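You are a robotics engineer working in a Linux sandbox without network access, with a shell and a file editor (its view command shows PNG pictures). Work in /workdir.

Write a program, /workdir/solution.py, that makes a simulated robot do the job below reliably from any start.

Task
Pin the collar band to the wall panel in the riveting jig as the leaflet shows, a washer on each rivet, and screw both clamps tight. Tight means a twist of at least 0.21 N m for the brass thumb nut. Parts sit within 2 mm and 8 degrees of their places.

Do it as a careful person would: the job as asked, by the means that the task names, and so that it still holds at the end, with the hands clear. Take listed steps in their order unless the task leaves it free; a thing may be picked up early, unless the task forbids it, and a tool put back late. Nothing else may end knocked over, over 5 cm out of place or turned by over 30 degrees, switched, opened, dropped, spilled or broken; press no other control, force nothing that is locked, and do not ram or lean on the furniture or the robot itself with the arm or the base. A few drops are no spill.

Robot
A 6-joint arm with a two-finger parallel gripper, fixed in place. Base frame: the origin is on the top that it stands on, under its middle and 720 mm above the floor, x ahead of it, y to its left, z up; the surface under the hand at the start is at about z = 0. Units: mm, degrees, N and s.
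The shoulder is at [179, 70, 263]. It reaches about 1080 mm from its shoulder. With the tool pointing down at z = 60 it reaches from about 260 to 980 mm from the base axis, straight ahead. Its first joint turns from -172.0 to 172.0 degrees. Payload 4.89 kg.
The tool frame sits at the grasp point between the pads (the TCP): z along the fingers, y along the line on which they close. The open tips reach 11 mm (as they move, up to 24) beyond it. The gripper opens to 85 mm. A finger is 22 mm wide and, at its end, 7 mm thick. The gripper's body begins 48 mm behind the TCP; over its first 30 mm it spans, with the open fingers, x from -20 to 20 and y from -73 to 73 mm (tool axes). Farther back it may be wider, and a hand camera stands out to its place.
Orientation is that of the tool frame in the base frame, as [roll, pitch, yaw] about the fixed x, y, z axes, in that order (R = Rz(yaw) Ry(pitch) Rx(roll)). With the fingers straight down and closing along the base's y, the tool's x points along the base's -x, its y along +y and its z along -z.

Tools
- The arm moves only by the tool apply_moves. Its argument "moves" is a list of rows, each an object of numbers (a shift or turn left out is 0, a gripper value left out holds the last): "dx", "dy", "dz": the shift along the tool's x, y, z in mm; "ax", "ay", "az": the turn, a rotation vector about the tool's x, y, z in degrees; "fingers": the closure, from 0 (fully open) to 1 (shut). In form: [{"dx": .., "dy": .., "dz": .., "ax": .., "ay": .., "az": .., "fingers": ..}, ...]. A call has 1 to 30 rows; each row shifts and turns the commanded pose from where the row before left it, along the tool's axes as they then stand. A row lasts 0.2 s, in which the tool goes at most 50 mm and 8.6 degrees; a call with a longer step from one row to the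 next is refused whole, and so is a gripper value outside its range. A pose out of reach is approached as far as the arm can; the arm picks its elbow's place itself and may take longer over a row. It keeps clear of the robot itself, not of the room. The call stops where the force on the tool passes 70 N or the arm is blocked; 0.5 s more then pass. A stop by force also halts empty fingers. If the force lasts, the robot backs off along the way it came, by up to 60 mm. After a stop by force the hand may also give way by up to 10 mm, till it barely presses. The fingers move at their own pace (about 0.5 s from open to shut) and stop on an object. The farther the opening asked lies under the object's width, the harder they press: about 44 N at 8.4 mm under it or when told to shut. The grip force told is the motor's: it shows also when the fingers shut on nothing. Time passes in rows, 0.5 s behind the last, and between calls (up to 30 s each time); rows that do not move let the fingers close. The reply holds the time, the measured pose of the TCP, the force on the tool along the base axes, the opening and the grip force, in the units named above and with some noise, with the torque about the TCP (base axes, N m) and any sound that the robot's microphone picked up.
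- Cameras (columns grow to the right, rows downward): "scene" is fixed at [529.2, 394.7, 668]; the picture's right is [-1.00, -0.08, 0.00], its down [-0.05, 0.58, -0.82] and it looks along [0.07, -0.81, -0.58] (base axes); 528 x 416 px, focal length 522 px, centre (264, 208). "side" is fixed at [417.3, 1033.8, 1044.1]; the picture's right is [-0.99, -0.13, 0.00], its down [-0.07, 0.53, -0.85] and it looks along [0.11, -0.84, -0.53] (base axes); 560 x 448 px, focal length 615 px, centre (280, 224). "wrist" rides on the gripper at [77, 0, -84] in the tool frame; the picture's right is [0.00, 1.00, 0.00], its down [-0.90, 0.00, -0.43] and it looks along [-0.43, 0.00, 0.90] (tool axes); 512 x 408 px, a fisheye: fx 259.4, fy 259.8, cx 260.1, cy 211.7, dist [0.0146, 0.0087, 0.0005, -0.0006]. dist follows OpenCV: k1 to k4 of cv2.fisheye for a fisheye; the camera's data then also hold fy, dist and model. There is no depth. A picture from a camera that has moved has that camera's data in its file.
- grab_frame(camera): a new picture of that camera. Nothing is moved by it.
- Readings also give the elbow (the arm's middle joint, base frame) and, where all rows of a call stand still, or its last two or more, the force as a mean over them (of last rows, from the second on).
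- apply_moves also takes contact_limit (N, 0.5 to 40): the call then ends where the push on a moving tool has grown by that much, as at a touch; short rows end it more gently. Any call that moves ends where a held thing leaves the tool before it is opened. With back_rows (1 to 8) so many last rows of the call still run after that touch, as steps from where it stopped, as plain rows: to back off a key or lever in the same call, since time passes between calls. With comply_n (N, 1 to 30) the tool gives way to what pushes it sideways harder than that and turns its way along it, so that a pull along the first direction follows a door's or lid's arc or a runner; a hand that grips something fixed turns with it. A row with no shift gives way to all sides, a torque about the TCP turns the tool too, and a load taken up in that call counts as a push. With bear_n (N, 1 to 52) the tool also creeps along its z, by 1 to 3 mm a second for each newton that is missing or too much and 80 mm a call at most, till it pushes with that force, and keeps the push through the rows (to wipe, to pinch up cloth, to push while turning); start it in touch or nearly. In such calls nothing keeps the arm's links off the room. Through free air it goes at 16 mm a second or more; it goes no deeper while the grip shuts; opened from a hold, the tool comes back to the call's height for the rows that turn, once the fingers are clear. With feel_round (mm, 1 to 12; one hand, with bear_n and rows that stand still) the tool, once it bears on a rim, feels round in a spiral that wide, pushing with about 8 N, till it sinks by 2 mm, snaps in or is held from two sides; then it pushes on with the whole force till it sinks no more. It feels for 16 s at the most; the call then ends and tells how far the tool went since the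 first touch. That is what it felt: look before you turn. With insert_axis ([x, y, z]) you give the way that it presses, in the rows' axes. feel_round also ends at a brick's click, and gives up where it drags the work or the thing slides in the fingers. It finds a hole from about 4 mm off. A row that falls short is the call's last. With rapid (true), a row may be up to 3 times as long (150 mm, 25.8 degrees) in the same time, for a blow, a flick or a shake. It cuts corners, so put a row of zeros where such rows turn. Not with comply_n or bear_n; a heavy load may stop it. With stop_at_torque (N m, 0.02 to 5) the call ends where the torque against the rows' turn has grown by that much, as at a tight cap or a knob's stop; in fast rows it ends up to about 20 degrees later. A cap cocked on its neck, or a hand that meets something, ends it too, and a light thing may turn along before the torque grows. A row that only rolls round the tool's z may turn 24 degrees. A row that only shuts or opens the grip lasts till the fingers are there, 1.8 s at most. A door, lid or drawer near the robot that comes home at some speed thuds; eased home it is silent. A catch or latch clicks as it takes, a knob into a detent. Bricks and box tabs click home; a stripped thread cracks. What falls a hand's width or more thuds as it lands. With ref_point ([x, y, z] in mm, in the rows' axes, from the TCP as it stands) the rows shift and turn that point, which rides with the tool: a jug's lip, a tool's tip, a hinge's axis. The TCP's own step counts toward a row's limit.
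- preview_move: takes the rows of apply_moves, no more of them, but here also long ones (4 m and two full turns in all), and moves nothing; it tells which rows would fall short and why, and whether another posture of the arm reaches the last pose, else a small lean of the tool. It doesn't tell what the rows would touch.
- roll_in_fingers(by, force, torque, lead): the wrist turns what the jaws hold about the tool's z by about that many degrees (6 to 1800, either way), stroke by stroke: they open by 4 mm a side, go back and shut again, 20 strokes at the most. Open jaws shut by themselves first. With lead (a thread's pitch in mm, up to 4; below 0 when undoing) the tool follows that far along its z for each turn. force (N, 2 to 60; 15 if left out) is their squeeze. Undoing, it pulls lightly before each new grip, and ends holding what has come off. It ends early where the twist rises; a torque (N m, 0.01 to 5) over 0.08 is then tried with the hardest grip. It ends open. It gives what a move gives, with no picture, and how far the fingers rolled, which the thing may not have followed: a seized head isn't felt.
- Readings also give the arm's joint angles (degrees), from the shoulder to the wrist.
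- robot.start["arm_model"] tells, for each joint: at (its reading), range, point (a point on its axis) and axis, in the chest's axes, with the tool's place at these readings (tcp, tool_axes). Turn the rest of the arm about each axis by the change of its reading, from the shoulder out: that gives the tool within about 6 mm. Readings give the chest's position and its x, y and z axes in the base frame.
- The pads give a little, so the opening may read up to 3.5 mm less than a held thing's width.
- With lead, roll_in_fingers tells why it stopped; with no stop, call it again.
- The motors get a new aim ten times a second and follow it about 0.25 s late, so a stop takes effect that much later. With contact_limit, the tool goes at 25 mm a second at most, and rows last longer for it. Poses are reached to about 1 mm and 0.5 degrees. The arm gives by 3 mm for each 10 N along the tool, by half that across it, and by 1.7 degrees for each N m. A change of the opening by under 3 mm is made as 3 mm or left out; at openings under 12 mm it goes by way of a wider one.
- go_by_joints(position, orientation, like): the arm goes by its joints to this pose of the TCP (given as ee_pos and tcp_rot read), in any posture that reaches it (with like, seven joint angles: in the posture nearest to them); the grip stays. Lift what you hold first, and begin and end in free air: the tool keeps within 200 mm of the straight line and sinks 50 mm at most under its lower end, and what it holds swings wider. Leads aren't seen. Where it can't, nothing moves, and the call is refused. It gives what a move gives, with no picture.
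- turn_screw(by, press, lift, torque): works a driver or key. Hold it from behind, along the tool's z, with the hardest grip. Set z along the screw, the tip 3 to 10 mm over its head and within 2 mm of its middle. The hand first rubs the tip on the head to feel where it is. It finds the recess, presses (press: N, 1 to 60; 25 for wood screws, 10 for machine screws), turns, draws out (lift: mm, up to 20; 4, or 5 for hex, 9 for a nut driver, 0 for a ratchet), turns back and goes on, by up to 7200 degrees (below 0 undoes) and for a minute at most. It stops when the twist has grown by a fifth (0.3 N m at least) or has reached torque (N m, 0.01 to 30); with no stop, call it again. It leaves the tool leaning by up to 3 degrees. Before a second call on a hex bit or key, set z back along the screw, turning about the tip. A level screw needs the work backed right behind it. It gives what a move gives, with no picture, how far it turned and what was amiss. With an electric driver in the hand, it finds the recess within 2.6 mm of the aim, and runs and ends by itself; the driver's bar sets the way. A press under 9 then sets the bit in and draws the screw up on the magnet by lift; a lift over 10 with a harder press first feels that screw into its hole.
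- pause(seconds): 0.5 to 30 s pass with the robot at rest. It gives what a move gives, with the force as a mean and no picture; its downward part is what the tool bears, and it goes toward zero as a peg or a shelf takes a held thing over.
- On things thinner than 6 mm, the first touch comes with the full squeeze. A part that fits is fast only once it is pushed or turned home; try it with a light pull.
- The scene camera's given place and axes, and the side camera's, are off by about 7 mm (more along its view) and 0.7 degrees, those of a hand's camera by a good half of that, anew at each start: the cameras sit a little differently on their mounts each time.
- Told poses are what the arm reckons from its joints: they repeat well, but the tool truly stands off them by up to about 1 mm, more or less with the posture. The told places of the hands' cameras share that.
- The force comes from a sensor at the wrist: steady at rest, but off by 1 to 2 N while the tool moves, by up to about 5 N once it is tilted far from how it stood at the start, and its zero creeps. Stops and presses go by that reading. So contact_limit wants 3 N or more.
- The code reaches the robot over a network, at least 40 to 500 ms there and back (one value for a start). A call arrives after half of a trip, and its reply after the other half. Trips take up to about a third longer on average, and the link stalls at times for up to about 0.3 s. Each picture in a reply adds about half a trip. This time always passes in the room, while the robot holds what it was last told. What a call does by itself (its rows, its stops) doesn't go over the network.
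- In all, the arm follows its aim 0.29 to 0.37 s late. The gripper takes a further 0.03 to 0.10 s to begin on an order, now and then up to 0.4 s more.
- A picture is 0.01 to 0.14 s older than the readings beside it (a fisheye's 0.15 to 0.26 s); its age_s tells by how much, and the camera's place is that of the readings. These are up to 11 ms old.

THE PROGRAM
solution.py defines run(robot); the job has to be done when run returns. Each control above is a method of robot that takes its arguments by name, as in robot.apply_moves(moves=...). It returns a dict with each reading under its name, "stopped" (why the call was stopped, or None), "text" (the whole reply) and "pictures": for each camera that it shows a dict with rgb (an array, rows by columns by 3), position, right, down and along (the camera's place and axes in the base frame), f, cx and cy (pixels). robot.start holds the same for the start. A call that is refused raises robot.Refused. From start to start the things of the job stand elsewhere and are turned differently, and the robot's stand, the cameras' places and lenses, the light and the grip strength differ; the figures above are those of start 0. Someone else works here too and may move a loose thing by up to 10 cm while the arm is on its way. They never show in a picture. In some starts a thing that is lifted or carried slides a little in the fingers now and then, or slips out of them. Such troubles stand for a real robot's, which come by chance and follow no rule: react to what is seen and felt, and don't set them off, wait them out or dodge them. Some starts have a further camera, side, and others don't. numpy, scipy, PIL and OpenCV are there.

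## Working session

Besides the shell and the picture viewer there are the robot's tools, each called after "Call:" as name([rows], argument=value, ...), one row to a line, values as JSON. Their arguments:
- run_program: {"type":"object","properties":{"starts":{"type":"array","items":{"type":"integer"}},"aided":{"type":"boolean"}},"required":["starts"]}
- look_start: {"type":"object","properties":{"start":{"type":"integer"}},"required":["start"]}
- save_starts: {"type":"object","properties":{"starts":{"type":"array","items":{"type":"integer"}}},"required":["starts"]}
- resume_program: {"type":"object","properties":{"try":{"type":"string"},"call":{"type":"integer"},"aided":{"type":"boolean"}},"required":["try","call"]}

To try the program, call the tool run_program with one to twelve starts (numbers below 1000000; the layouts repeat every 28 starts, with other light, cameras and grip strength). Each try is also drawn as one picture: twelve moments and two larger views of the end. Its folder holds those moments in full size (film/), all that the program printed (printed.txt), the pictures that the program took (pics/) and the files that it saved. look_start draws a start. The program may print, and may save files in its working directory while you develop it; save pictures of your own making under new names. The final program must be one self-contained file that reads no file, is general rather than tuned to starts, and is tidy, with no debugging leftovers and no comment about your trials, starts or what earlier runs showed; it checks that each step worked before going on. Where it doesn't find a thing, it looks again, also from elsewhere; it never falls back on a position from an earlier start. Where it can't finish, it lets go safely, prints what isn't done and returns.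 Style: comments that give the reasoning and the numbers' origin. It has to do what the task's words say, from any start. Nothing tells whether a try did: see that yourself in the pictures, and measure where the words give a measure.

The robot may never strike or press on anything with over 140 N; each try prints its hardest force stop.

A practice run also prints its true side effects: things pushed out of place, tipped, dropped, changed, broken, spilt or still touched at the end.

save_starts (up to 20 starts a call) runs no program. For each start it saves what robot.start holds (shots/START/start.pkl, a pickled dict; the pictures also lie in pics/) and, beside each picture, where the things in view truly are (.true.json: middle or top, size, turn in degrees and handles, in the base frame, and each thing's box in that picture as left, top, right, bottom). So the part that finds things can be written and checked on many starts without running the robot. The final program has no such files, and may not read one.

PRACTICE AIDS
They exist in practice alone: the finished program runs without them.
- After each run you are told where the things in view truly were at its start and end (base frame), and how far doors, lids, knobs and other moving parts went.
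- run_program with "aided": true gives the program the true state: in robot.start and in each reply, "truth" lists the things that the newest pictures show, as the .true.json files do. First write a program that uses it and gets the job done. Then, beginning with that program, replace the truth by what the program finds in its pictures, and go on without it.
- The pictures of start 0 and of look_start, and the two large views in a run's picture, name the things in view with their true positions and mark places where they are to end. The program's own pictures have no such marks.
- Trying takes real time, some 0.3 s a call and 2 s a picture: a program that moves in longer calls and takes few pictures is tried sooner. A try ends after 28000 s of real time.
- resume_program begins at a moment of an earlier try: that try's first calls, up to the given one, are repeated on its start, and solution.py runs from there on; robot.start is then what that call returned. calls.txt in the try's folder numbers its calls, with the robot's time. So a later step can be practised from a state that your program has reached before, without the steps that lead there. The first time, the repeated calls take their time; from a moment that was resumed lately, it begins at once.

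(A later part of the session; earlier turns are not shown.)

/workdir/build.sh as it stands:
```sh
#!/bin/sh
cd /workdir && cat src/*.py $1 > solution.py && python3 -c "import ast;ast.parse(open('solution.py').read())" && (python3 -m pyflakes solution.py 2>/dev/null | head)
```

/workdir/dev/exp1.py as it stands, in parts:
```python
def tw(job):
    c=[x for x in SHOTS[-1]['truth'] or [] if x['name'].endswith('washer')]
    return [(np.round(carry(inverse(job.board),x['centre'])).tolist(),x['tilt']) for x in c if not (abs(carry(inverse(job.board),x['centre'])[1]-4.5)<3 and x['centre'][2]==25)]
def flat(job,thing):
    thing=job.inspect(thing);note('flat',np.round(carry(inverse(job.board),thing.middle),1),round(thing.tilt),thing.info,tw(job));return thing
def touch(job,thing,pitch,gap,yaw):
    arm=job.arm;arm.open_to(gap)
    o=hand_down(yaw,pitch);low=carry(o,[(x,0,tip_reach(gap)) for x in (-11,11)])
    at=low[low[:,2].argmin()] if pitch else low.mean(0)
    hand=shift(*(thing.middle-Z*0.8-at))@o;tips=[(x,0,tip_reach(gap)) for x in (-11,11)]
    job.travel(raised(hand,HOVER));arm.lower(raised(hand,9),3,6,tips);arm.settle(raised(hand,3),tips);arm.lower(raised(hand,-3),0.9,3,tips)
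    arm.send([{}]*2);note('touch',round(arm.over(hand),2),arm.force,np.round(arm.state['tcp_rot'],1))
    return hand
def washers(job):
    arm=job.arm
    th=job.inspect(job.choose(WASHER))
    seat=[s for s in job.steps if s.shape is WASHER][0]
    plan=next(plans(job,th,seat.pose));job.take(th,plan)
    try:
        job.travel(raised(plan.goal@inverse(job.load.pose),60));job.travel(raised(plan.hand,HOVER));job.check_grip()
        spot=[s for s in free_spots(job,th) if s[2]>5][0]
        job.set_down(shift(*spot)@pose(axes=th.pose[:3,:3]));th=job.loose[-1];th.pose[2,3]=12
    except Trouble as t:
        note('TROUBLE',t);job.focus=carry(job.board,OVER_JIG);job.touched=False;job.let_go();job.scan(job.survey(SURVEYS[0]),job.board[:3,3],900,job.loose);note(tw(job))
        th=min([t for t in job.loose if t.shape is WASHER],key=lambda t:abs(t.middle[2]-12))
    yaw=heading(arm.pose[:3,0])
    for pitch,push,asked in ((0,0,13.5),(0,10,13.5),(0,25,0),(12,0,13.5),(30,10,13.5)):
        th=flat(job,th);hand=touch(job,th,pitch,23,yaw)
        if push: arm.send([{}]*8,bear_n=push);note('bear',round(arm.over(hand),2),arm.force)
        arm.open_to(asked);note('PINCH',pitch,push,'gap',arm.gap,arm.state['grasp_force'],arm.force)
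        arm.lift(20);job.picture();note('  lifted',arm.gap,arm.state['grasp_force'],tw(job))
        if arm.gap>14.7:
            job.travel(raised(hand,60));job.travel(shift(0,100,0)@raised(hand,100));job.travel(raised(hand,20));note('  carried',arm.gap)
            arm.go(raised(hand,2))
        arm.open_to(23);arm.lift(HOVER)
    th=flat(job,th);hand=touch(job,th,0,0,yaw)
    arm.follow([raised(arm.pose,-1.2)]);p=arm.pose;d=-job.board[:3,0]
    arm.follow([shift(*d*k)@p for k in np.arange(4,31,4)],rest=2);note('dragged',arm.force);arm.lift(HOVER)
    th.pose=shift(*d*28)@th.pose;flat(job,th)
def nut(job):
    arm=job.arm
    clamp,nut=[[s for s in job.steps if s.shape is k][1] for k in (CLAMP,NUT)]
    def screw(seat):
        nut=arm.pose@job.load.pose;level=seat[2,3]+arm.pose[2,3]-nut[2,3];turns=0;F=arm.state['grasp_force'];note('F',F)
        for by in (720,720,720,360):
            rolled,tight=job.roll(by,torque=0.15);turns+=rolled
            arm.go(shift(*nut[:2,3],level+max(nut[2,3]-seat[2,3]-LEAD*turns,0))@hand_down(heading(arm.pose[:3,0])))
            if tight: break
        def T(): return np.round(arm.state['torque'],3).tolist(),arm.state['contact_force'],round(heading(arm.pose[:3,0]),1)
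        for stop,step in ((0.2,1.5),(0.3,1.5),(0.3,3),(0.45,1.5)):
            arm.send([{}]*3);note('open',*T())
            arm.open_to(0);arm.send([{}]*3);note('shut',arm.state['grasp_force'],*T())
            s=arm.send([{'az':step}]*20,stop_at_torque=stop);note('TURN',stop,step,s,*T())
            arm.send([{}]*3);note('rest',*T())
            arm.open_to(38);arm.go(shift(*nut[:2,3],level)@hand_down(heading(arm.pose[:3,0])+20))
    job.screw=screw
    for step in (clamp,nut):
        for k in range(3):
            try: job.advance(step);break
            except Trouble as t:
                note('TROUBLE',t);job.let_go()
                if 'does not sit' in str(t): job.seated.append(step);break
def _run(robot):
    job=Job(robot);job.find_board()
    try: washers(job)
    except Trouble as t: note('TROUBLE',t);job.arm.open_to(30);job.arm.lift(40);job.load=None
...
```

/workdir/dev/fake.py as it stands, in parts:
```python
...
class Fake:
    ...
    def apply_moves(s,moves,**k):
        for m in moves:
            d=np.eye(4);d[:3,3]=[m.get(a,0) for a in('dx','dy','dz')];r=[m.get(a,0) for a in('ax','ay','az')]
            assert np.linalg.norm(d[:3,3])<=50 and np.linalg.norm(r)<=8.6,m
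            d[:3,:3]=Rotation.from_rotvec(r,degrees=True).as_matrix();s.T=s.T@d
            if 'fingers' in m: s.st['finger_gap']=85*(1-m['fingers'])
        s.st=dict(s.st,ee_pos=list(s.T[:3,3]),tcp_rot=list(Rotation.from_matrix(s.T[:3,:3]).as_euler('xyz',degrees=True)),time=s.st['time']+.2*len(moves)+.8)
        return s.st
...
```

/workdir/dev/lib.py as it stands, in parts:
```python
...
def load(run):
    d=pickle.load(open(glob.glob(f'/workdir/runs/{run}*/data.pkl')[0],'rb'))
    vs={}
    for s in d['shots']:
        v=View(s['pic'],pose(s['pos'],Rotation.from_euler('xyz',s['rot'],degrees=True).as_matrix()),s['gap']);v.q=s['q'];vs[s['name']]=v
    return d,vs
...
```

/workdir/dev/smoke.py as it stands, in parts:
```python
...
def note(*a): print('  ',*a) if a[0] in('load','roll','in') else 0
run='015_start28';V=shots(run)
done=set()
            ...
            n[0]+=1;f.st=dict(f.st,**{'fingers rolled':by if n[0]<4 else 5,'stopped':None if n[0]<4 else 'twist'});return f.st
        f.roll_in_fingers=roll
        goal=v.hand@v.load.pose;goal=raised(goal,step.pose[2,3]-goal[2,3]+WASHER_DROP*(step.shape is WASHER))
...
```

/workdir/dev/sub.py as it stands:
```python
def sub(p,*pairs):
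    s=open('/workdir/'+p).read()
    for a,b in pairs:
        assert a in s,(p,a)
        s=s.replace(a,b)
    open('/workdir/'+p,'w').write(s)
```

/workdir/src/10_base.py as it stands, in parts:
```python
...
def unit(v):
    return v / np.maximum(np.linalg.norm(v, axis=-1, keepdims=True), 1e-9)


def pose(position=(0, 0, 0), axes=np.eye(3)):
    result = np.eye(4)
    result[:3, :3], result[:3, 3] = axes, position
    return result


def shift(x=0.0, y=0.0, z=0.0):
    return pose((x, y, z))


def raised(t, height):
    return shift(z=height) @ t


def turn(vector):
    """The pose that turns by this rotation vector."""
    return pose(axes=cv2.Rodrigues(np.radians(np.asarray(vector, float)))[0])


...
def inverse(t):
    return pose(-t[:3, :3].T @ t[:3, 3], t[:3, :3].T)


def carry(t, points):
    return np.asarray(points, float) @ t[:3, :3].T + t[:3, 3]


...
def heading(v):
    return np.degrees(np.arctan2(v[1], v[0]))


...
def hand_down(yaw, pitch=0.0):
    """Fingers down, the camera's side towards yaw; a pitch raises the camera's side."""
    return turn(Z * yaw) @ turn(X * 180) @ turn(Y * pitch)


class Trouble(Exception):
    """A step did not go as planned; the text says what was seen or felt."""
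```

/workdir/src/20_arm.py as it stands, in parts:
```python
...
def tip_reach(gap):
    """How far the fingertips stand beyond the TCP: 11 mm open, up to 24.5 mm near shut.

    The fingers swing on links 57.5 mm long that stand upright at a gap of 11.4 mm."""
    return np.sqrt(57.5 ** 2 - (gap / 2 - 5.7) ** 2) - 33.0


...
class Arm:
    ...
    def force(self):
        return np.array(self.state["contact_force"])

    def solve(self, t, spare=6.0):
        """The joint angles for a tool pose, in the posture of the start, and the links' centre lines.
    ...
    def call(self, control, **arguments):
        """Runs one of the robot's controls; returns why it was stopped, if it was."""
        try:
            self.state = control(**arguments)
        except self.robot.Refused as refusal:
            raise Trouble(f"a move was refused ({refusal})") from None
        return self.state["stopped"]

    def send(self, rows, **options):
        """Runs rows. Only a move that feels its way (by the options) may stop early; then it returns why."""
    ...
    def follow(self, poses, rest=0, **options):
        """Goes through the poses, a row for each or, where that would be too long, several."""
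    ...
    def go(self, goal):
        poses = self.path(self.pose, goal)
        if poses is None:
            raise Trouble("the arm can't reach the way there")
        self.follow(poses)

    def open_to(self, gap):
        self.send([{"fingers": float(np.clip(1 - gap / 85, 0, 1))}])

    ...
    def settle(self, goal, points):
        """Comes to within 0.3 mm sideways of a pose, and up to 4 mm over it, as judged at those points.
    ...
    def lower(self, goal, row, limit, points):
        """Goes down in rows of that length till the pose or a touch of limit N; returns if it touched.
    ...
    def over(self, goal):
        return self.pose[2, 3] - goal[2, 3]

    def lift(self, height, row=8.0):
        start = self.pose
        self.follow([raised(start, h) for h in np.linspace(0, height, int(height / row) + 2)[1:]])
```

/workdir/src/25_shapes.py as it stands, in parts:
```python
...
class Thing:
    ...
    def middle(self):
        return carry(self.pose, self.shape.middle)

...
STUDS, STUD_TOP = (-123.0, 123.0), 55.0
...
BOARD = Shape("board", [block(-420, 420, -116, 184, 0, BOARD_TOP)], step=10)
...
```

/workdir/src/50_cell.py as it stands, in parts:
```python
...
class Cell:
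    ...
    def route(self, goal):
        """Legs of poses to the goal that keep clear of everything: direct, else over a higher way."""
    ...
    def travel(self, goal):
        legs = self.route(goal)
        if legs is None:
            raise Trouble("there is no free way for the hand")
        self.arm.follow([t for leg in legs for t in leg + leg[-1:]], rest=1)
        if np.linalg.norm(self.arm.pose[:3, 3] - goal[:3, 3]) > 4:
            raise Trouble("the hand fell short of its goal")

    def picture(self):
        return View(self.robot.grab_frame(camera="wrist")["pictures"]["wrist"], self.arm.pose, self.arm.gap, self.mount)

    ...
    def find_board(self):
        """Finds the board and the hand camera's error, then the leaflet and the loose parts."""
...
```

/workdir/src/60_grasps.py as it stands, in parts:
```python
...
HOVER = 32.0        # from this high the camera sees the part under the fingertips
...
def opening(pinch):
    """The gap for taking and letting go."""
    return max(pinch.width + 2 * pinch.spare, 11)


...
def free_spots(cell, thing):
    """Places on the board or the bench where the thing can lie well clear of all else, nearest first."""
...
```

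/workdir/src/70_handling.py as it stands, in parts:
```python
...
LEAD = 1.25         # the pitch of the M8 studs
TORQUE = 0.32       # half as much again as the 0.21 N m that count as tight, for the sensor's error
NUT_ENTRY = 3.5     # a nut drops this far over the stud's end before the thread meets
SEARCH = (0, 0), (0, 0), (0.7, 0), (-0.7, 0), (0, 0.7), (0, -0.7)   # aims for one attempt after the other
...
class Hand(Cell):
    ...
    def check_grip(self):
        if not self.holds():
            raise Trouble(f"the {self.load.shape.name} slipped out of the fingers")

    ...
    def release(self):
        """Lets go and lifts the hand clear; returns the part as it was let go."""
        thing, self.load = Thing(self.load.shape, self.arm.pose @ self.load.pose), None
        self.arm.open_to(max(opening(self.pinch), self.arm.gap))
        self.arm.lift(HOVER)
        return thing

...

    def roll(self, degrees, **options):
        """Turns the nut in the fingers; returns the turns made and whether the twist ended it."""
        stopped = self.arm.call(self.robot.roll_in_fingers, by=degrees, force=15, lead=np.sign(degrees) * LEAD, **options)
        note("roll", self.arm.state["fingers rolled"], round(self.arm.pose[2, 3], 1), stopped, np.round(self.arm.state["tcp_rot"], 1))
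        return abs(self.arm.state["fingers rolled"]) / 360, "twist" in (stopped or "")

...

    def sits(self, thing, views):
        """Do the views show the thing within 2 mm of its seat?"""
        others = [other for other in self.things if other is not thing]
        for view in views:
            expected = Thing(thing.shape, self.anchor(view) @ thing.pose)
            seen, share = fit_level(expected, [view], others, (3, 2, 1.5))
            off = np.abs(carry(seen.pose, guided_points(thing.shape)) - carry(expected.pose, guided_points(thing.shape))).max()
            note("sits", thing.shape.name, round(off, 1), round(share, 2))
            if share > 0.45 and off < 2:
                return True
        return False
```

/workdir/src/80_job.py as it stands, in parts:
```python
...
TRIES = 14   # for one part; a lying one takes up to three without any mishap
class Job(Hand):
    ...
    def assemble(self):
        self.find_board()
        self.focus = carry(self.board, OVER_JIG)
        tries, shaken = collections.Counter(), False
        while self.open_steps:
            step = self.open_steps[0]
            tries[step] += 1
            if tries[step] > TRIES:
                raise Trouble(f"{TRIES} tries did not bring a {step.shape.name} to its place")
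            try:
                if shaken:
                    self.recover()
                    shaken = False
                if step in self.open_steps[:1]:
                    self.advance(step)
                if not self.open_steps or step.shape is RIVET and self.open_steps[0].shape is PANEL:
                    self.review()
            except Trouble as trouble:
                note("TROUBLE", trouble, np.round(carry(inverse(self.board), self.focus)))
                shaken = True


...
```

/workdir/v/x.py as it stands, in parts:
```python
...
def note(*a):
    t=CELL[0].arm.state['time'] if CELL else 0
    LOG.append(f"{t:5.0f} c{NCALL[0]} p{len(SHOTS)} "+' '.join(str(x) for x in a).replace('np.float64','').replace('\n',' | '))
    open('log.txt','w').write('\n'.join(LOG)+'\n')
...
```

View /workdir/v/a.png

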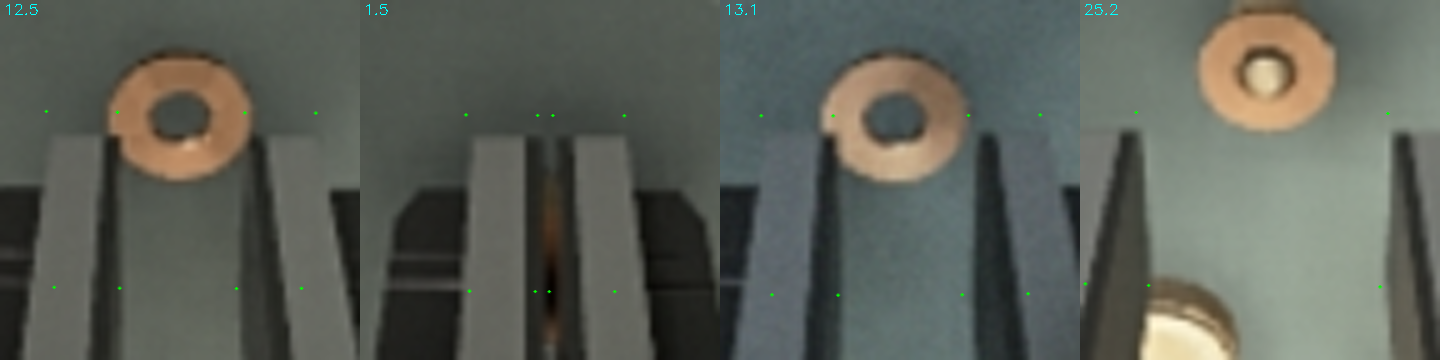

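```bash
cd /workdir && python3 - <<'E'
s=open('dev/exp1.py').read()
s=s[:s.index('    yaw=heading(arm.pose[:3,0])\n')].replace("job.travel(raised(plan.goal@inverse(job.load.pose),60));job.travel(raised(plan.hand,HOVER));job.check_grip()\n        spot=[s for s in free_spots(job,th) if s[2]>5][0]",
"spot=min([s for s in free_spots(job,th) if s[2]>5],key=lambda s:np.linalg.norm(s-carry(job.board,(400,-90,12))))")
s+='''    yaw=heading(arm.pose[:3,0])
    def after(hand):
        arm.lift(8);a=arm.gap,arm.state['grasp_force'];arm.lift(15);job.picture();note('  lifted',a,arm.gap,arm.state['grasp_force'],tw(job))
        if arm.state['grasp_force']>1:
            job.travel(raised(hand,60));job.travel(shift(0,100,0)@raised(hand,100));job.travel(raised(hand,20));note('  carried',arm.gap,arm.state['grasp_force'])
            arm.go(raised(hand,0.5))
        arm.open_to(23);arm.lift(HOVER)
    if int(os.environ.get('K',0))+int(job.robot.start['pictures']['wrist']['rgb'].sum())%1==0 and job.board[1,3]>-100:
        th=flat(job,th);hand=touch(job,th,0,22,yaw)
        for asked in (17.5,16.8,16.2,15.6,15,14.3):
            arm.open_to(asked);arm.send([{}]*2);a=arm.gap,arm.state['grasp_force'],arm.force[2];arm.lift(4);note('STAIR',asked,a,arm.gap,arm.state['grasp_force']);arm.lift(-3.5);arm.open_to(22);arm.lower(raised(hand,-3),0.9,3,[(0,0,0)])
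        arm.lift(HOVER)
        for pitch,asked in ((6,13.5),(15,13.5),(35,13.5),(0,10)):
            th=flat(job,th);hand=touch(job,th,pitch,22,yaw)
            arm.open_to(asked);note('PINCH',pitch,asked,'gap',arm.gap,arm.state['grasp_force'],arm.force);after(hand)
        return
    def drag(th,to):
        for k in range(3):
            d=(carry(job.board,to)-th.middle)*(1,1,0)
            if np.linalg.norm(d)<0.8: break
            touch(job,th,0,0,yaw);arm.follow([raised(arm.pose,-1.3)],rest=1);p=arm.pose;f=arm.force
            arm.follow([shift(*d*k)@p for k in np.linspace(0,1,int(np.linalg.norm(d)/8)+2)[1:]],rest=2);note('dragged',np.round(d,1),f,arm.force,np.round((arm.pose-p)[:3,3],1));arm.lift(HOVER)
            th.pose=shift(*d)@th.pose;th=flat(job,th)
        return th
    def side(th,out,pitch,off):
        arm.open_to(21);out=job.board[:3,:3]@unit(np.array(out,float))
        for s in (1,-1):
            hand=shift(*(th.middle+out*off))@hand_down(heading(s*out),s*-pitch)@shift(s*11,0,4-tip_reach(17))
            if arm.solve(hand) and job.route(raised(hand,HOVER)): break
        tips=[(x,0,24) for x in (-11,11)]
        job.travel(raised(hand,HOVER));arm.lower(raised(hand,14),3,6,tips);arm.settle(raised(hand,7),tips);arm.lower(hand,1,3,tips);note('down',round(arm.over(hand),1),np.round((arm.pose-hand)[:3,3]@out,2))
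        arm.open_to(12.5);note('SIDE',pitch,off,'gap',arm.gap,arm.state['grasp_force'],arm.force);after(hand)
    th=flat(job,th);x=carry(inverse(job.board),th.middle)[0]
    for to,out,pitch,off in (((x,-113.8,12),(0,-1,0),0,3.0),((x,-113.8,12),(0,-1,0),30,2.6),((417,-113,12),(1,-1,0),0,-2.5)):
        th=drag(th,to);side(th,out,pitch,off);th=flat(job,th)
        if th.middle[2]<8: break
import os
def _run(robot):
    job=Job(robot);job.find_board()
    try: washers(job)
    except Trouble as t: note('TROUBLE',t)
'''
open('dev/exp2.py','w').write(s)
E
cat > tmp.py <<'E'
exec(open('dev/sub.py').read())
s=open('src/70_handling.py').read()
a=s.index('    def roll(self');b=s.index('    def sits(self')
s=s[:a]+'''    def roll(self, degrees, torque):
        """Turns the nut in the fingers, stroke by stroke; returns the turns made and why it ended early."""
        stopped = self.arm.call(self.robot.roll_in_fingers, by=degrees, force=15, torque=torque, lead=np.sign(degrees) * LEAD)
        note("roll", self.arm.state["fingers rolled"], round(self.arm.pose[2, 3], 1), stopped, np.round(self.arm.state["tcp_rot"], 1))
        return abs(self.arm.state["fingers rolled"]) / 360, stopped or ""

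    def screw(self, seat):
        """Runs the held nut down its stud, setting the hand true after each two turns, and tightens it.

        It is down if the twist rises after as many turns as the thread is long. Else it is screwed off again."""
        arm = self.arm
        nut, yaw = arm.pose @ self.load.pose, heading(arm.pose[:3, 0])
        thread, turns, ending = STUD_TOP - NUT_ENTRY - seat[2, 3], 0.0, ""
        down = shift(*nut[:2, 3], seat[2, 3] + arm.pose[2, 3] - nut[2, 3]) @ hand_down(yaw)
        while "twist" not in ending and LEAD * turns < thread + 4:
            rolled, ending = self.roll(720, SNUG)
            turns += max(rolled, 0.25)
            arm.go(raised(down, max(nut[2, 3] - seat[2, 3] - LEAD * turns, 0)))
        if "twist" in ending and LEAD * turns > thread - 2:
            return self.tighten(down)
        if not any("come off" in self.roll(-1440, 0.5)[1] for _ in range(3)):
            self.release()
            raise DeadEnd("a nut goes neither down its stud nor off it")
        raise Trouble("the nut did not run down its stud")

    def tighten(self, hand):
        """Turns the snug nut on with the hardest grip till the wrist feels one of the torques."""
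        for torque in TORQUES:
            self.arm.go(hand @ turn(-Z * 20))
            self.arm.open_to(0)
            stopped = self.arm.send([{"az": 1.5}] * 30, stop_at_torque=torque)
            note("tighten", torque, self.arm.state["grasp_force"], stopped, self.arm.state["torque"])
            if "torque" in (stopped or ""):
                return
            self.arm.open_to(opening(self.pinch))
        print(f"Not done: the fingers slip on a nut before its twist reaches {TORQUES[-1]} N m.")

'''+s[b:]
open('src/70_handling.py','w').write(s)
sub('src/70_handling.py',("""TORQUE = 0.32       # half as much again as the 0.21 N m that count as tight, for the sensor's error
""","""SNUG = 0.15         # N m; a twist that the weakest grip reaches, and no nut that runs freely
# 0.21 N m count as tight, and the wrist's reading is good to 0.02. The first torque leaves half as much
# again in hand. The pads slip at 0.011 N m for each newton of grip, so a weak grip has to do with less.
TORQUES = 0.32, 0.28, 0.24
"""))
sub('src/10_base.py',('''    """A step did not go as planned; the text says what was seen or felt."""
''','''    """A step did not go as planned; the text says what was seen or felt."""


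class DeadEnd(Exception):
    """There is no way to go on with the job."""
'''))
sub('src/80_job.py',('raise Trouble(f"{TRIES} tries','raise DeadEnd(f"{TRIES} tries'),
("""    except Trouble as trouble:
        print("Stopped:", trouble)""","""    except (Trouble, DeadEnd) as trouble:
        print("Stopped:", trouble)"""))
E
python3 tmp.py; cat dev/trace.py dev/exp2.py > v/x.py; ./build.sh v/x.py; python3 - <<'E'
import json
for n in range(28):
    t=json.load(open(f'/workdir/shots/{n}/pics/000_scene.true.json'));t=t if isinstance(t,list) else t['things']
    print(n,[x['centre'][:2] for x in t if 'panel' in x['name']],end=' ')
E
```

```text
0 [[754.0, -743.0]] 1 [[754.0, -743.0]] 2 [[1058.0, -293.0]] 3 [[393.0, -142.0]] 4 [[1058.0, -193.0]] 5 [[1058.0, -143.0]] 6 [[1058.0, -193.0]] 7 [[1058.0, -143.0]] 8 [[754.0, -743.0]] 9 [[393.0, -142.0]] 10 [[1058.0, -293.0]] 11 [[1058.0, -93.0]] 12 [[393.0, -142.0]] 13 [[753.0, -743.0]] 14 [[683.0, -813.0]] 15 [[1058.0, -193.0]] 16 [[393.0, -142.0]] 17 [[1058.0, -193.0]] 18 [[754.0, -743.0]] 19 [[1058.0, -293.0]] 20 [[393.0, -142.0]] 21 [[1058.0, -293.0]] 22 [[393.0, -142.0]] 23 [[1058.0, -293.0]] 24 [[393.0, -142.0]] 25 [[754.0, -743.0]] 26 [[754.0, -743.0]] 27 [[754.0, -743.0]] 
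```

Call:
run_program(starts=[5,67,0,24], aided=true)

```text
start 5: the program ran to its end; ended at 220 s after 160 calls; force stops 0; side effects: seam burr is still touched; picture: runs/019_start5/film.png
truly, at the start (base frame, mm): toothed wall panel middle [1058.0, -143.0, 28.0], turned 180.0 degrees; lipped collar band middle [1058.0, -36.0, 27.0], turned 180.0 degrees; flat-head rivet middle [420.0, -135.0, 23.0], turned 68.0 degrees; copper washer middle [555.0, -40.0, 25.0], turned 180.0 degrees; flat-head rivet middle [498.0, -245.0, 5.0], turned -148.0 degrees; copper washer middle [509.0, -40.0, 25.0], turned 180.0 degrees; flat-head rivet middle [384.0, -11.0, 23.0], turned -14.0 degrees; copper washer middle [463.0, -40.0, 25.0], turned 180.0 degrees; flat-head rivet middle [508.0, -126.0, 23.0], turned -93.0 degrees; copper washer middle [417.0, -40.0, 25.0], turned 180.0 degrees; flat-head rivet middle [612.0, 57.0, 23.0], turned 105.0 degrees; copper washer middle [371.0, -40.0, 25.0], turned 180.0 degrees; strap clamp middle [526.0, 67.0, 18.0], turned -167.0 degrees; strap clamp middle [420.0, 44.0, 18.0], turned 105.0 degrees; brass thumb nut middle [561.0, -229.0, 12.0], turned 3.0 degrees; brass thumb nut middle [969.0, 25.0, 20.0], turned -100.0 degrees
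truly, at the end (base frame, mm): toothed wall panel middle [1058.0, -143.0, 28.0], turned -180.0 degrees; lipped collar band middle [1058.0, -36.0, 27.0], turned -180.0 degrees; flat-head rivet middle [420.0, -135.0, 23.0], turned 68.0 degrees; copper washer middle [555.0, -40.0, 25.0], turned -180.0 degrees; flat-head rivet middle [498.0, -245.0, 5.0], turned -148.0 degrees; copper washer middle [509.0, -40.0, 25.0], turned -180.0 degrees; flat-head rivet middle [384.0, -11.0, 23.0], turned -14.0 degrees; copper washer middle [463.0, -40.0, 25.0], turned 180.0 degrees; flat-head rivet middle [508.0, -126.0, 23.0], turned -93.0 degrees; copper washer middle [462.0, -164.0, 13.0], turned -178.0 degrees; flat-head rivet middle [612.0, 57.0, 23.0], turned 105.0 degrees; copper washer middle [371.0, -40.0, 25.0], turned -180.0 degrees; strap clamp middle [526.0, 67.0, 18.0], turned -167.0 degrees; strap clamp middle [420.0, 44.0, 18.0], turned 105.0 degrees; brass thumb nut middle [561.0, -229.0, 12.0], turned 4.0 degrees; brass thumb nut middle [969.0, 25.0, 20.0], turned -100.0 degrees
seated 0 sim 220 real 412 pics 19 troubles 1

start 67: the program ran to its end; ended at 180 s after 146 calls; force stops 0; side effects: seam burr is still touched; picture: runs/019_start67/film.png
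truly, at the start (base frame, mm): toothed wall panel middle [1058.0, -93.0, 28.0], turned 180.0 degrees; lipped collar band middle [1058.0, 14.0, 27.0], turned 180.0 degrees; flat-head rivet middle [355.0, 55.0, 23.0], turned 38.0 degrees; copper washer middle [555.0, 10.0, 25.0], turned 180.0 degrees; flat-head rivet middle [477.0, -102.0, 23.0], turned -106.0 degrees; copper washer middle [509.0, 10.0, 25.0], turned 180.0 degrees; flat-head rivet middle [348.0, -167.0, 23.0], turned -7.0 degrees; copper washer middle [463.0, 10.0, 25.0], turned 180.0 degrees; flat-head rivet middle [581.0, -150.0, 23.0], turned 104.0 degrees; copper washer middle [417.0, 10.0, 25.0], turned 180.0 degrees; flat-head rivet middle [519.0, 83.0, 23.0], turned 16.0 degrees; copper washer middle [371.0, 10.0, 25.0], turned 180.0 degrees; strap clamp middle [681.0, -178.0, 14.0], turned -39.0 degrees; strap clamp middle [408.0, 79.0, 18.0], turned -15.0 degrees; brass thumb nut middle [486.0, -144.0, 20.0], turned 117.0 degrees; brass thumb nut middle [855.0, -129.0, 20.0], turned 133.0 degrees
truly, at the end (base frame, mm): toothed wall panel middle [1058.0, -93.0, 28.0], turned 180.0 degrees; lipped collar band middle [1058.0, 14.0, 27.0], turned 180.0 degrees; flat-head rivet middle [355.0, 55.0, 23.0], turned 38.0 degrees; copper washer middle [555.0, 10.0, 25.0], turned 180.0 degrees; flat-head rivet middle [477.0, -102.0, 23.0], turned -106.0 degrees; copper washer middle [572.0, 98.0, 13.0], turned 167.0 degrees; flat-head rivet middle [348.0, -167.0, 23.0], turned -7.0 degrees; copper washer middle [463.0, 10.0, 25.0], turned 180.0 degrees; flat-head rivet middle [581.0, -150.0, 23.0], turned 104.0 degrees; copper washer middle [417.0, 10.0, 25.0], turned -180.0 degrees; flat-head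 rivet middle [519.0, 83.0, 23.0], turned 16.0 degrees; copper washer middle [371.0, 10.0, 25.0], turned 180.0 degrees; strap clamp middle [681.0, -178.0, 14.0], turned -38.0 degrees; strap clamp middle [408.0, 79.0, 18.0], turned -15.0 degrees; brass thumb nut middle [486.0, -144.0, 20.0], turned 117.0 degrees; brass thumb nut middle [855.0, -129.0, 20.0], turned 133.0 degrees
seated 0 sim 180 real 349 pics 19 troubles 1

start 0: the program ran to its end; ended at 139 s after 106 calls; force stops 1, the hardest at 84 N; side effects: seam board is still touched; picture: runs/019_start0/film.png
truly, at the start (base frame, mm): toothed wall panel middle [754.0, -743.0, 28.0], turned 135.0 degrees; lipped collar band middle [829.0, -667.0, 27.0], turned 135.0 degrees; flat-head rivet middle [509.0, -256.0, 23.0], turned 154.0 degrees; copper washer middle [470.0, -314.0, 25.0], turned 135.0 degrees; flat-head rivet middle [456.0, -593.0, 5.0], turned 166.0 degrees; copper washer middle [438.0, -282.0, 25.0], turned 135.0 degrees; flat-head rivet middle [634.0, -335.0, 23.0], turned -86.0 degrees; copper washer middle [405.0, -249.0, 25.0], turned 135.0 degrees; flat-head rivet middle [430.0, -517.0, 23.0], turned 1.0 degrees; copper washer middle [373.0, -217.0, 25.0], turned 135.0 degrees; flat-head rivet middle [491.0, -186.0, 23.0], turned 148.0 degrees; copper washer middle [340.0, -184.0, 25.0], turned 135.0 degrees; strap clamp middle [529.0, -226.0, 18.0], turned -34.0 degrees; strap clamp middle [416.0, -125.0, 18.0], turned -111.0 degrees; brass thumb nut middle [386.0, -385.0, 20.0], turned -38.0 degrees; brass thumb nut middle [584.0, -675.0, 20.0], turned 26.0 degrees
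truly, at the end (base frame, mm): toothed wall panel middle [768.0, -717.0, 28.0], turned 125.0 degrees; lipped collar band middle [855.0, -655.0, 27.0], turned 125.0 degrees; flat-head rivet middle [610.0, -196.0, 23.0], turned 144.0 degrees; copper washer middle [415.0, -234.0, 13.0], turned 122.0 degrees; copper washer middle [535.0, -209.0, 25.0], turned 125.0 degrees; flat-head rivet middle [719.0, -294.0, 23.0], turned -96.0 degrees; copper washer middle [509.0, -172.0, 25.0], turned 125.0 degrees; copper washer middle [482.0, -134.0, 25.0], turned 125.0 degrees; flat-head rivet middle [604.0, -124.0, 23.0], turned 138.0 degrees; copper washer middle [455.0, -97.0, 25.0], turned 125.0 degrees; strap clamp middle [635.0, -169.0, 18.0], turned -44.0 degrees; strap clamp middle [542.0, -50.0, 18.0], turned -121.0 degrees; brass thumb nut middle [466.0, -302.0, 20.0], turned -48.0 degrees; brass thumb nut middle [612.0, -622.0, 20.0], turned 16.0 degrees; riveting jig middle [670.0, -421.0, 34.0], turned 125.0 degrees; seam kit board middle [656.0, -431.0, 14.0], turned 125.0 degrees
seated 0 sim 139 real 284 pics 19 troubles 1

start 24: the program ran to its end; ended at 343 s after 260 calls; force stops 0; side effects: none; picture: runs/019_start24/film.png
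truly, at the start (base frame, mm): toothed wall panel middle [393.0, -142.0, 28.0], turned -90.0 degrees; lipped collar band middle [286.0, -142.0, 27.0], turned -90.0 degrees; flat-head rivet middle [196.0, -437.0, 23.0], turned 127.0 degrees; copper washer middle [290.0, -645.0, 25.0], turned -90.0 degrees; flat-head rivet middle [332.0, -797.0, 23.0], turned 105.0 degrees; copper washer middle [290.0, -691.0, 25.0], turned -90.0 degrees; flat-head rivet middle [404.0, -603.0, 23.0], turned -107.0 degrees; copper washer middle [290.0, -737.0, 25.0], turned -90.0 degrees; flat-head rivet middle [413.0, -560.0, 23.0], turned -97.0 degrees; copper washer middle [290.0, -783.0, 25.0], turned -90.0 degrees; flat-head rivet middle [207.0, -703.0, 23.0], turned 173.0 degrees; copper washer middle [290.0, -829.0, 25.0], turned -90.0 degrees; strap clamp middle [398.0, -733.0, 18.0], turned 91.0 degrees; strap clamp middle [405.0, -641.0, 18.0], turned 5.0 degrees; brass thumb nut middle [195.0, -254.0, 20.0], turned 4.0 degrees; brass thumb nut middle [439.0, -454.0, 20.0], turned 5.0 degrees
truly, at the end (base frame, mm): toothed wall panel middle [393.0, -142.0, 28.0], turned -90.0 degrees; lipped collar band middle [286.0, -142.0, 27.0], turned -90.0 degrees; flat-head rivet middle [196.0, -437.0, 23.0], turned 127.0 degrees; copper washer middle [174.0, -783.0, 13.0], turned -86.0 degrees; flat-head rivet middle [332.0, -797.0, 23.0], turned 105.0 degrees; copper washer middle [290.0, -691.0, 25.0], turned -90.0 degrees; flat-head rivet middle [404.0, -603.0, 23.0], turned -107.0 degrees; copper washer middle [290.0, -737.0, 25.0], turned -90.0 degrees; flat-head rivet middle [413.0, -560.0, 23.0], turned -97.0 degrees; copper washer middle [290.0, -783.0, 25.0], turned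 -90.0 degrees; flat-head rivet middle [232.0, -767.0, 23.0], turned 172.0 degrees; copper washer middle [290.0, -829.0, 25.0], turned -90.0 degrees; strap clamp middle [398.0, -733.0, 18.0], turned 91.0 degrees; strap clamp middle [405.0, -641.0, 18.0], turned 5.0 degrees; brass thumb nut middle [195.0, -254.0, 20.0], turned 4.0 degrees; brass thumb nut middle [439.0, -454.0, 20.0], turned 5.0 degrees
seated 0 sim 342 real 595 pics 35 troubles 1
```

```bash
cd /workdir && for n in 5 67 0 24; do echo == $n; grep -vE "slide|anchor| off |confirm|sits|load| in [-0-9]" runs/019_start$n/log.txt | tail -n +4 | cut -c1-135 | sed 's/ c[0-9]* p/ p/; s/the commanded pose.*//' | head -42; done
```

```text
== 5
  121 p17 flat [299.9 129.9  12.8] 0 (297, 0.98, 0.9, True, 2) [([301.0, 130.0, 13.0], 0)]
  143 p17 touch 0.14 [-0.2 -0.1 -0.3] [179.9   0.1 114.2]
  147 p17 STAIR 17.5 (17.1, 0.2, (1.0)) 17.1 0.0
  154 p17 STAIR 16.8 (17.1, 0.0, (0.6)) 17.1 0.1
  162 p17 STAIR 16.2 (16.5, 0.1, (0.7)) 16.5 0.1
  170 p17 STAIR 15.6 (15.1, 0.0, (2.5)) 15.1 0.0
  177 p17 STAIR 15 (14.5, 0.1, (3.2)) 14.5 0.0
  185 p17 STAIR 14.3 (14.5, 0.3, (2.7)) 14.5 0.1
  196 p19 flat [299.3 129.7  12.8] 0 (298, 0.99, 0.97, True, 2) [([300.0, 130.0, 13.0], 0)]
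  218 p19 touch -0.07 [-0.2 -0.9 -0.1] [-179.9   -6.3  114.1]
  220 p19 STOP stopped in row 1: the held thing left the tool; 
  220 p19 TROUBLE a move was stopped in row 1: the held thing left the tool
== 67
   93 p17 flat [179.3 -85.5  12.8] 0 (263, 0.88, 0.84, True, 2) [([179.0, -85.0, 13.0], 0)]
  114 p17 touch -0.36 [0.3 0.1 0.5] [180.    0.3 102.5]
  118 p17 STAIR 17.5 (16.8, 0.2, (2.0)) 16.8 0.0
  125 p17 STAIR 16.8 (16.8, 0.0, (0.7)) 16.8 0.1
  132 p17 STAIR 16.2 (15.6, 0.1, (1.8)) 15.6 0.1
  139 p17 STAIR 15.6 (15.1, 0.8, (2.5)) 15.1 0.0
  147 p17 STAIR 15 (15.1, 0.5, (2.8)) 15.1 0.0
  154 p17 STAIR 14.3 (14.4, 0.2, (3.2)) 14.4 0.0
  164 p19 flat [180.1 -85.3  12.8] 0 (273, 0.92, 0.92, True, 2) [([180.0, -85.0, 13.0], 0)]
  177 p19 touch -0.37 [-0.5  0.   0.9] [-180.    -6.1  102.3]
  180 p19 STOP stopped in row 1: the held thing left the tool; 
  180 p19 TROUBLE a move was stopped in row 1: the held thing left the tool
== 0
   95 p17 flat [301.7 129.9  12.8] 0 (247, 0.83, 0.98, True, 2) [([300.0, 130.0, 13.0], 0)]
  109 p17 touch 1.68 [ 0.1 -0.2 -0.1] [-179.9   -0.1   51.8]
  118 p17 dragged [172.4 172.3  -0. ] [-0.2  0.4  2.6] [-0.1 -0.1 -0.3] [172.  172.6  -0.6]
  125 p19 flat [ 277.4 -119.6   12.8] 0 (327, 0.9, 0.51, True, 2) [([300.0, -13.0, 13.0], 0), ([232.0, -116.0, 25.0], 0), ([277.0, 
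  139 p19 STOP stopped in row 1: the force on the tool passed its limit at 84 N (the readings are from after the stop); the command
  139 p19 TROUBLE a move was stopped in row 1: the force on the tool passed its limit at 84 N (the readings are from after the stop
== 24
  113 p17 flat [339.4 -84.9  12.8] 0 (294, 0.97, 0.91, True, 2) [([341.0, -86.0, 13.0], 0)]
  126 p17 touch 1.08 [ 0.4 -0.5 -0.1] [179.6   0.  -14.4]
  129 p17 dragged [-28.9  -0.   -0. ] [ 0.6 -0.3  2. ] [ 1.9 -0.1  2.7] [-29.2   0.1   0. ]
  136 p19 flat [340.3 -98.2  12.8] 0 (297, 0.97, 0.93, True, 2) [([342.0, -99.0, 13.0], 0)]
  155 p19 touch 0.98 [ 0.9 -0.2  0. ] [-179.9   -0.4  -14.5]
  158 p19 dragged [-15.6   0.8  -0. ] [1.  0.3 2.1] [ 1.9 -0.2  1.8] [-15.1   1.1  -0.1]
  164 p21 flat [ 340.8 -108.    12.8] 0 (276, 0.92, 0.97, True, 2) [([342.0, -109.0, 13.0], 0)]
  177 p21 touch 1.08 [ 0.4 -0.2 -0.2] [179.9  -0.3 -14.8]
  180 p21 dragged [-5.8  1.4 -0. ] [0.4 0.  2. ] [ 1.3 -0.9  3.1] [-4.4  1.9 -0.1]
  187 p23 flat [ 339.7 -111.2   12.8] 0 (271, 0.92, 0.97, True, 2) [([341.0, -112.0, 13.0], 0)]
  205 p23 down 2.8 -0.37
  211 p23 SIDE 0 3.0 gap 12.7 0.1 [0.  0.5 2. ]
  213 p24   lifted (12.7, 0.1) 12.7 0.0 [([340.0, -112.0, 13.0], 0)]
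  221 p26 flat [ 339.  -111.1   12.8] 0 (286, 0.95, 0.86, True, 2) [([340.0, -112.0, 13.0], 0)]
  245 p26 touch 1.18 [ 0.2 -0.6  0. ] [-179.9    0.5  -14.3]
  248 p26 dragged [-2.7 -0.4 -0. ] [0.2 0.  2.1] [ 1.3 -1.1  2.5] [-2.1 -0.5 -0.1]
  254 p28 flat [ 338.9 -113.1   12.8] 0 (271, 0.9, 0.91, True, 2) [([340.0, -114.0, 13.0], 0)]
  268 p28 touch 0.98 [ 0.3 -0.2  0.4] [179.6   0.1 -14.9]
  271 p28 dragged [-0.7 -0.5 -0. ] [0.2 0.2 2.6] [1.2 0.6 2.5] [-0.3 -0.9  0.1]
  278 p30 flat [ 339.8 -113.5   12.8] 0 (270, 0.89, 0.91, True, 2) [([341.0, -114.0, 13.0], 0)]
  295 p30 down 3.0 0.35
  296 p30 SIDE 30 2.6 gap 13.3 0.9 [ 1.2 -0.9  1.4]
  299 p31   lifted (12.7, 0.0) 12.7 0.0 [([340.0, -111.0, 13.0], 0)]
  308 p33 flat [ 338.6 -110.4   12.8] 0 (288, 0.97, 0.86, True, 2) [([340.0, -111.0, 13.0], 0)]
  331 p33 touch 1.18 [ 0.5 -0.4  0.2] [-179.9    0.1  -14.6]
  336 p33 dragged [ -2.5 -78.4  -0. ] [0.6 0.1 2.2] [ 0.5  0.7 -0.6] [ -3.4 -78.6  -1.6]
  342 p35 TROUBLE the washer is not where it was seen
```

```bash
cd /workdir
sed -i "s/run='015_start28'/run='016_start59'/" dev/smoke.py && sed -i "s/        f.roll_in_fingers=roll/        f.roll_in_fingers=roll;c.tighten=lambda h:print('tighten')/" dev/smoke.py && python3 dev/smoke.py 2>&1 | tail -22 | cut -c1-120; ./build.sh dev/trace.py
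```

```text
   load [0.4 0.5 0.1] 0.68 
   in -1.5 of 11.0 False [0.0, 0.0, 0.0]
   roll 720 71.7 None [180.    0.  164.8]
   roll 720 73.0 None [180.    0.  164.8]
   roll 720 73.0 None [180.    0.  164.8]
   roll 5 73.0 twist [180.    0.  164.8]
Traceback (most recent call last):
  File "/workdir/dev/smoke.py", line 17, in <module>
    if step.shape is NUT: c.screw(step.pose)
                          ~~~~~~~^^^^^^^^^^^
  File "/workdir/src/70_handling.py", line 195, in screw
    arm.go(raised(down, max(nut[2, 3] - seat[2, 3] - LEAD * turns, 0)))
    ~~~~~~^^^^^^^^^^^^^^^^^^^^^^^^^^^^^^^^^^^^^^^^^^^^^^^^^^^^^^^^^^^^^
  File "/workdir/src/20_arm.py", line 138, in go
    self.follow(poses)
    ~~~~~~~~~~~^^^^^^^
  File "/workdir/src/20_arm.py", line 132, in follow
    return self.send(self.rows(between) + [{}] * rest, **options)
           ~~~~~~~~~^^^^^^^^^^^^^^^^^^^^^^^^^^^^^^^^^^^^^^^^^^^^^
  File "/workdir/src/20_arm.py", line 111, in send
    raise Trouble(f"a move was {stopped.partition(';')[0]}")
Trouble: a move was twist
```

```bash
cd /workdir && sed -i "s/time=s.st\['time'\]+.2\*len(moves)+.8)/time=s.st['time']+.2*len(moves)+.8,stopped=None)/" dev/fake.py && python3 dev/smoke.py 2>&1 | tail -5 | cut -c1-120; ./build.sh dev/trace.py
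```

```text
   roll 720 73.0 None [180.    0.  164.8]
   roll 5 73.0 twist [180.    0.  164.8]
tighten
3.8 14
[-76. 205.   0.] ['panel', 'band', 'clamp', 'nut', 'nut', 'rivet', 'washer', 'washer', 'rivet', 'rivet', 'washer', 'rive
```

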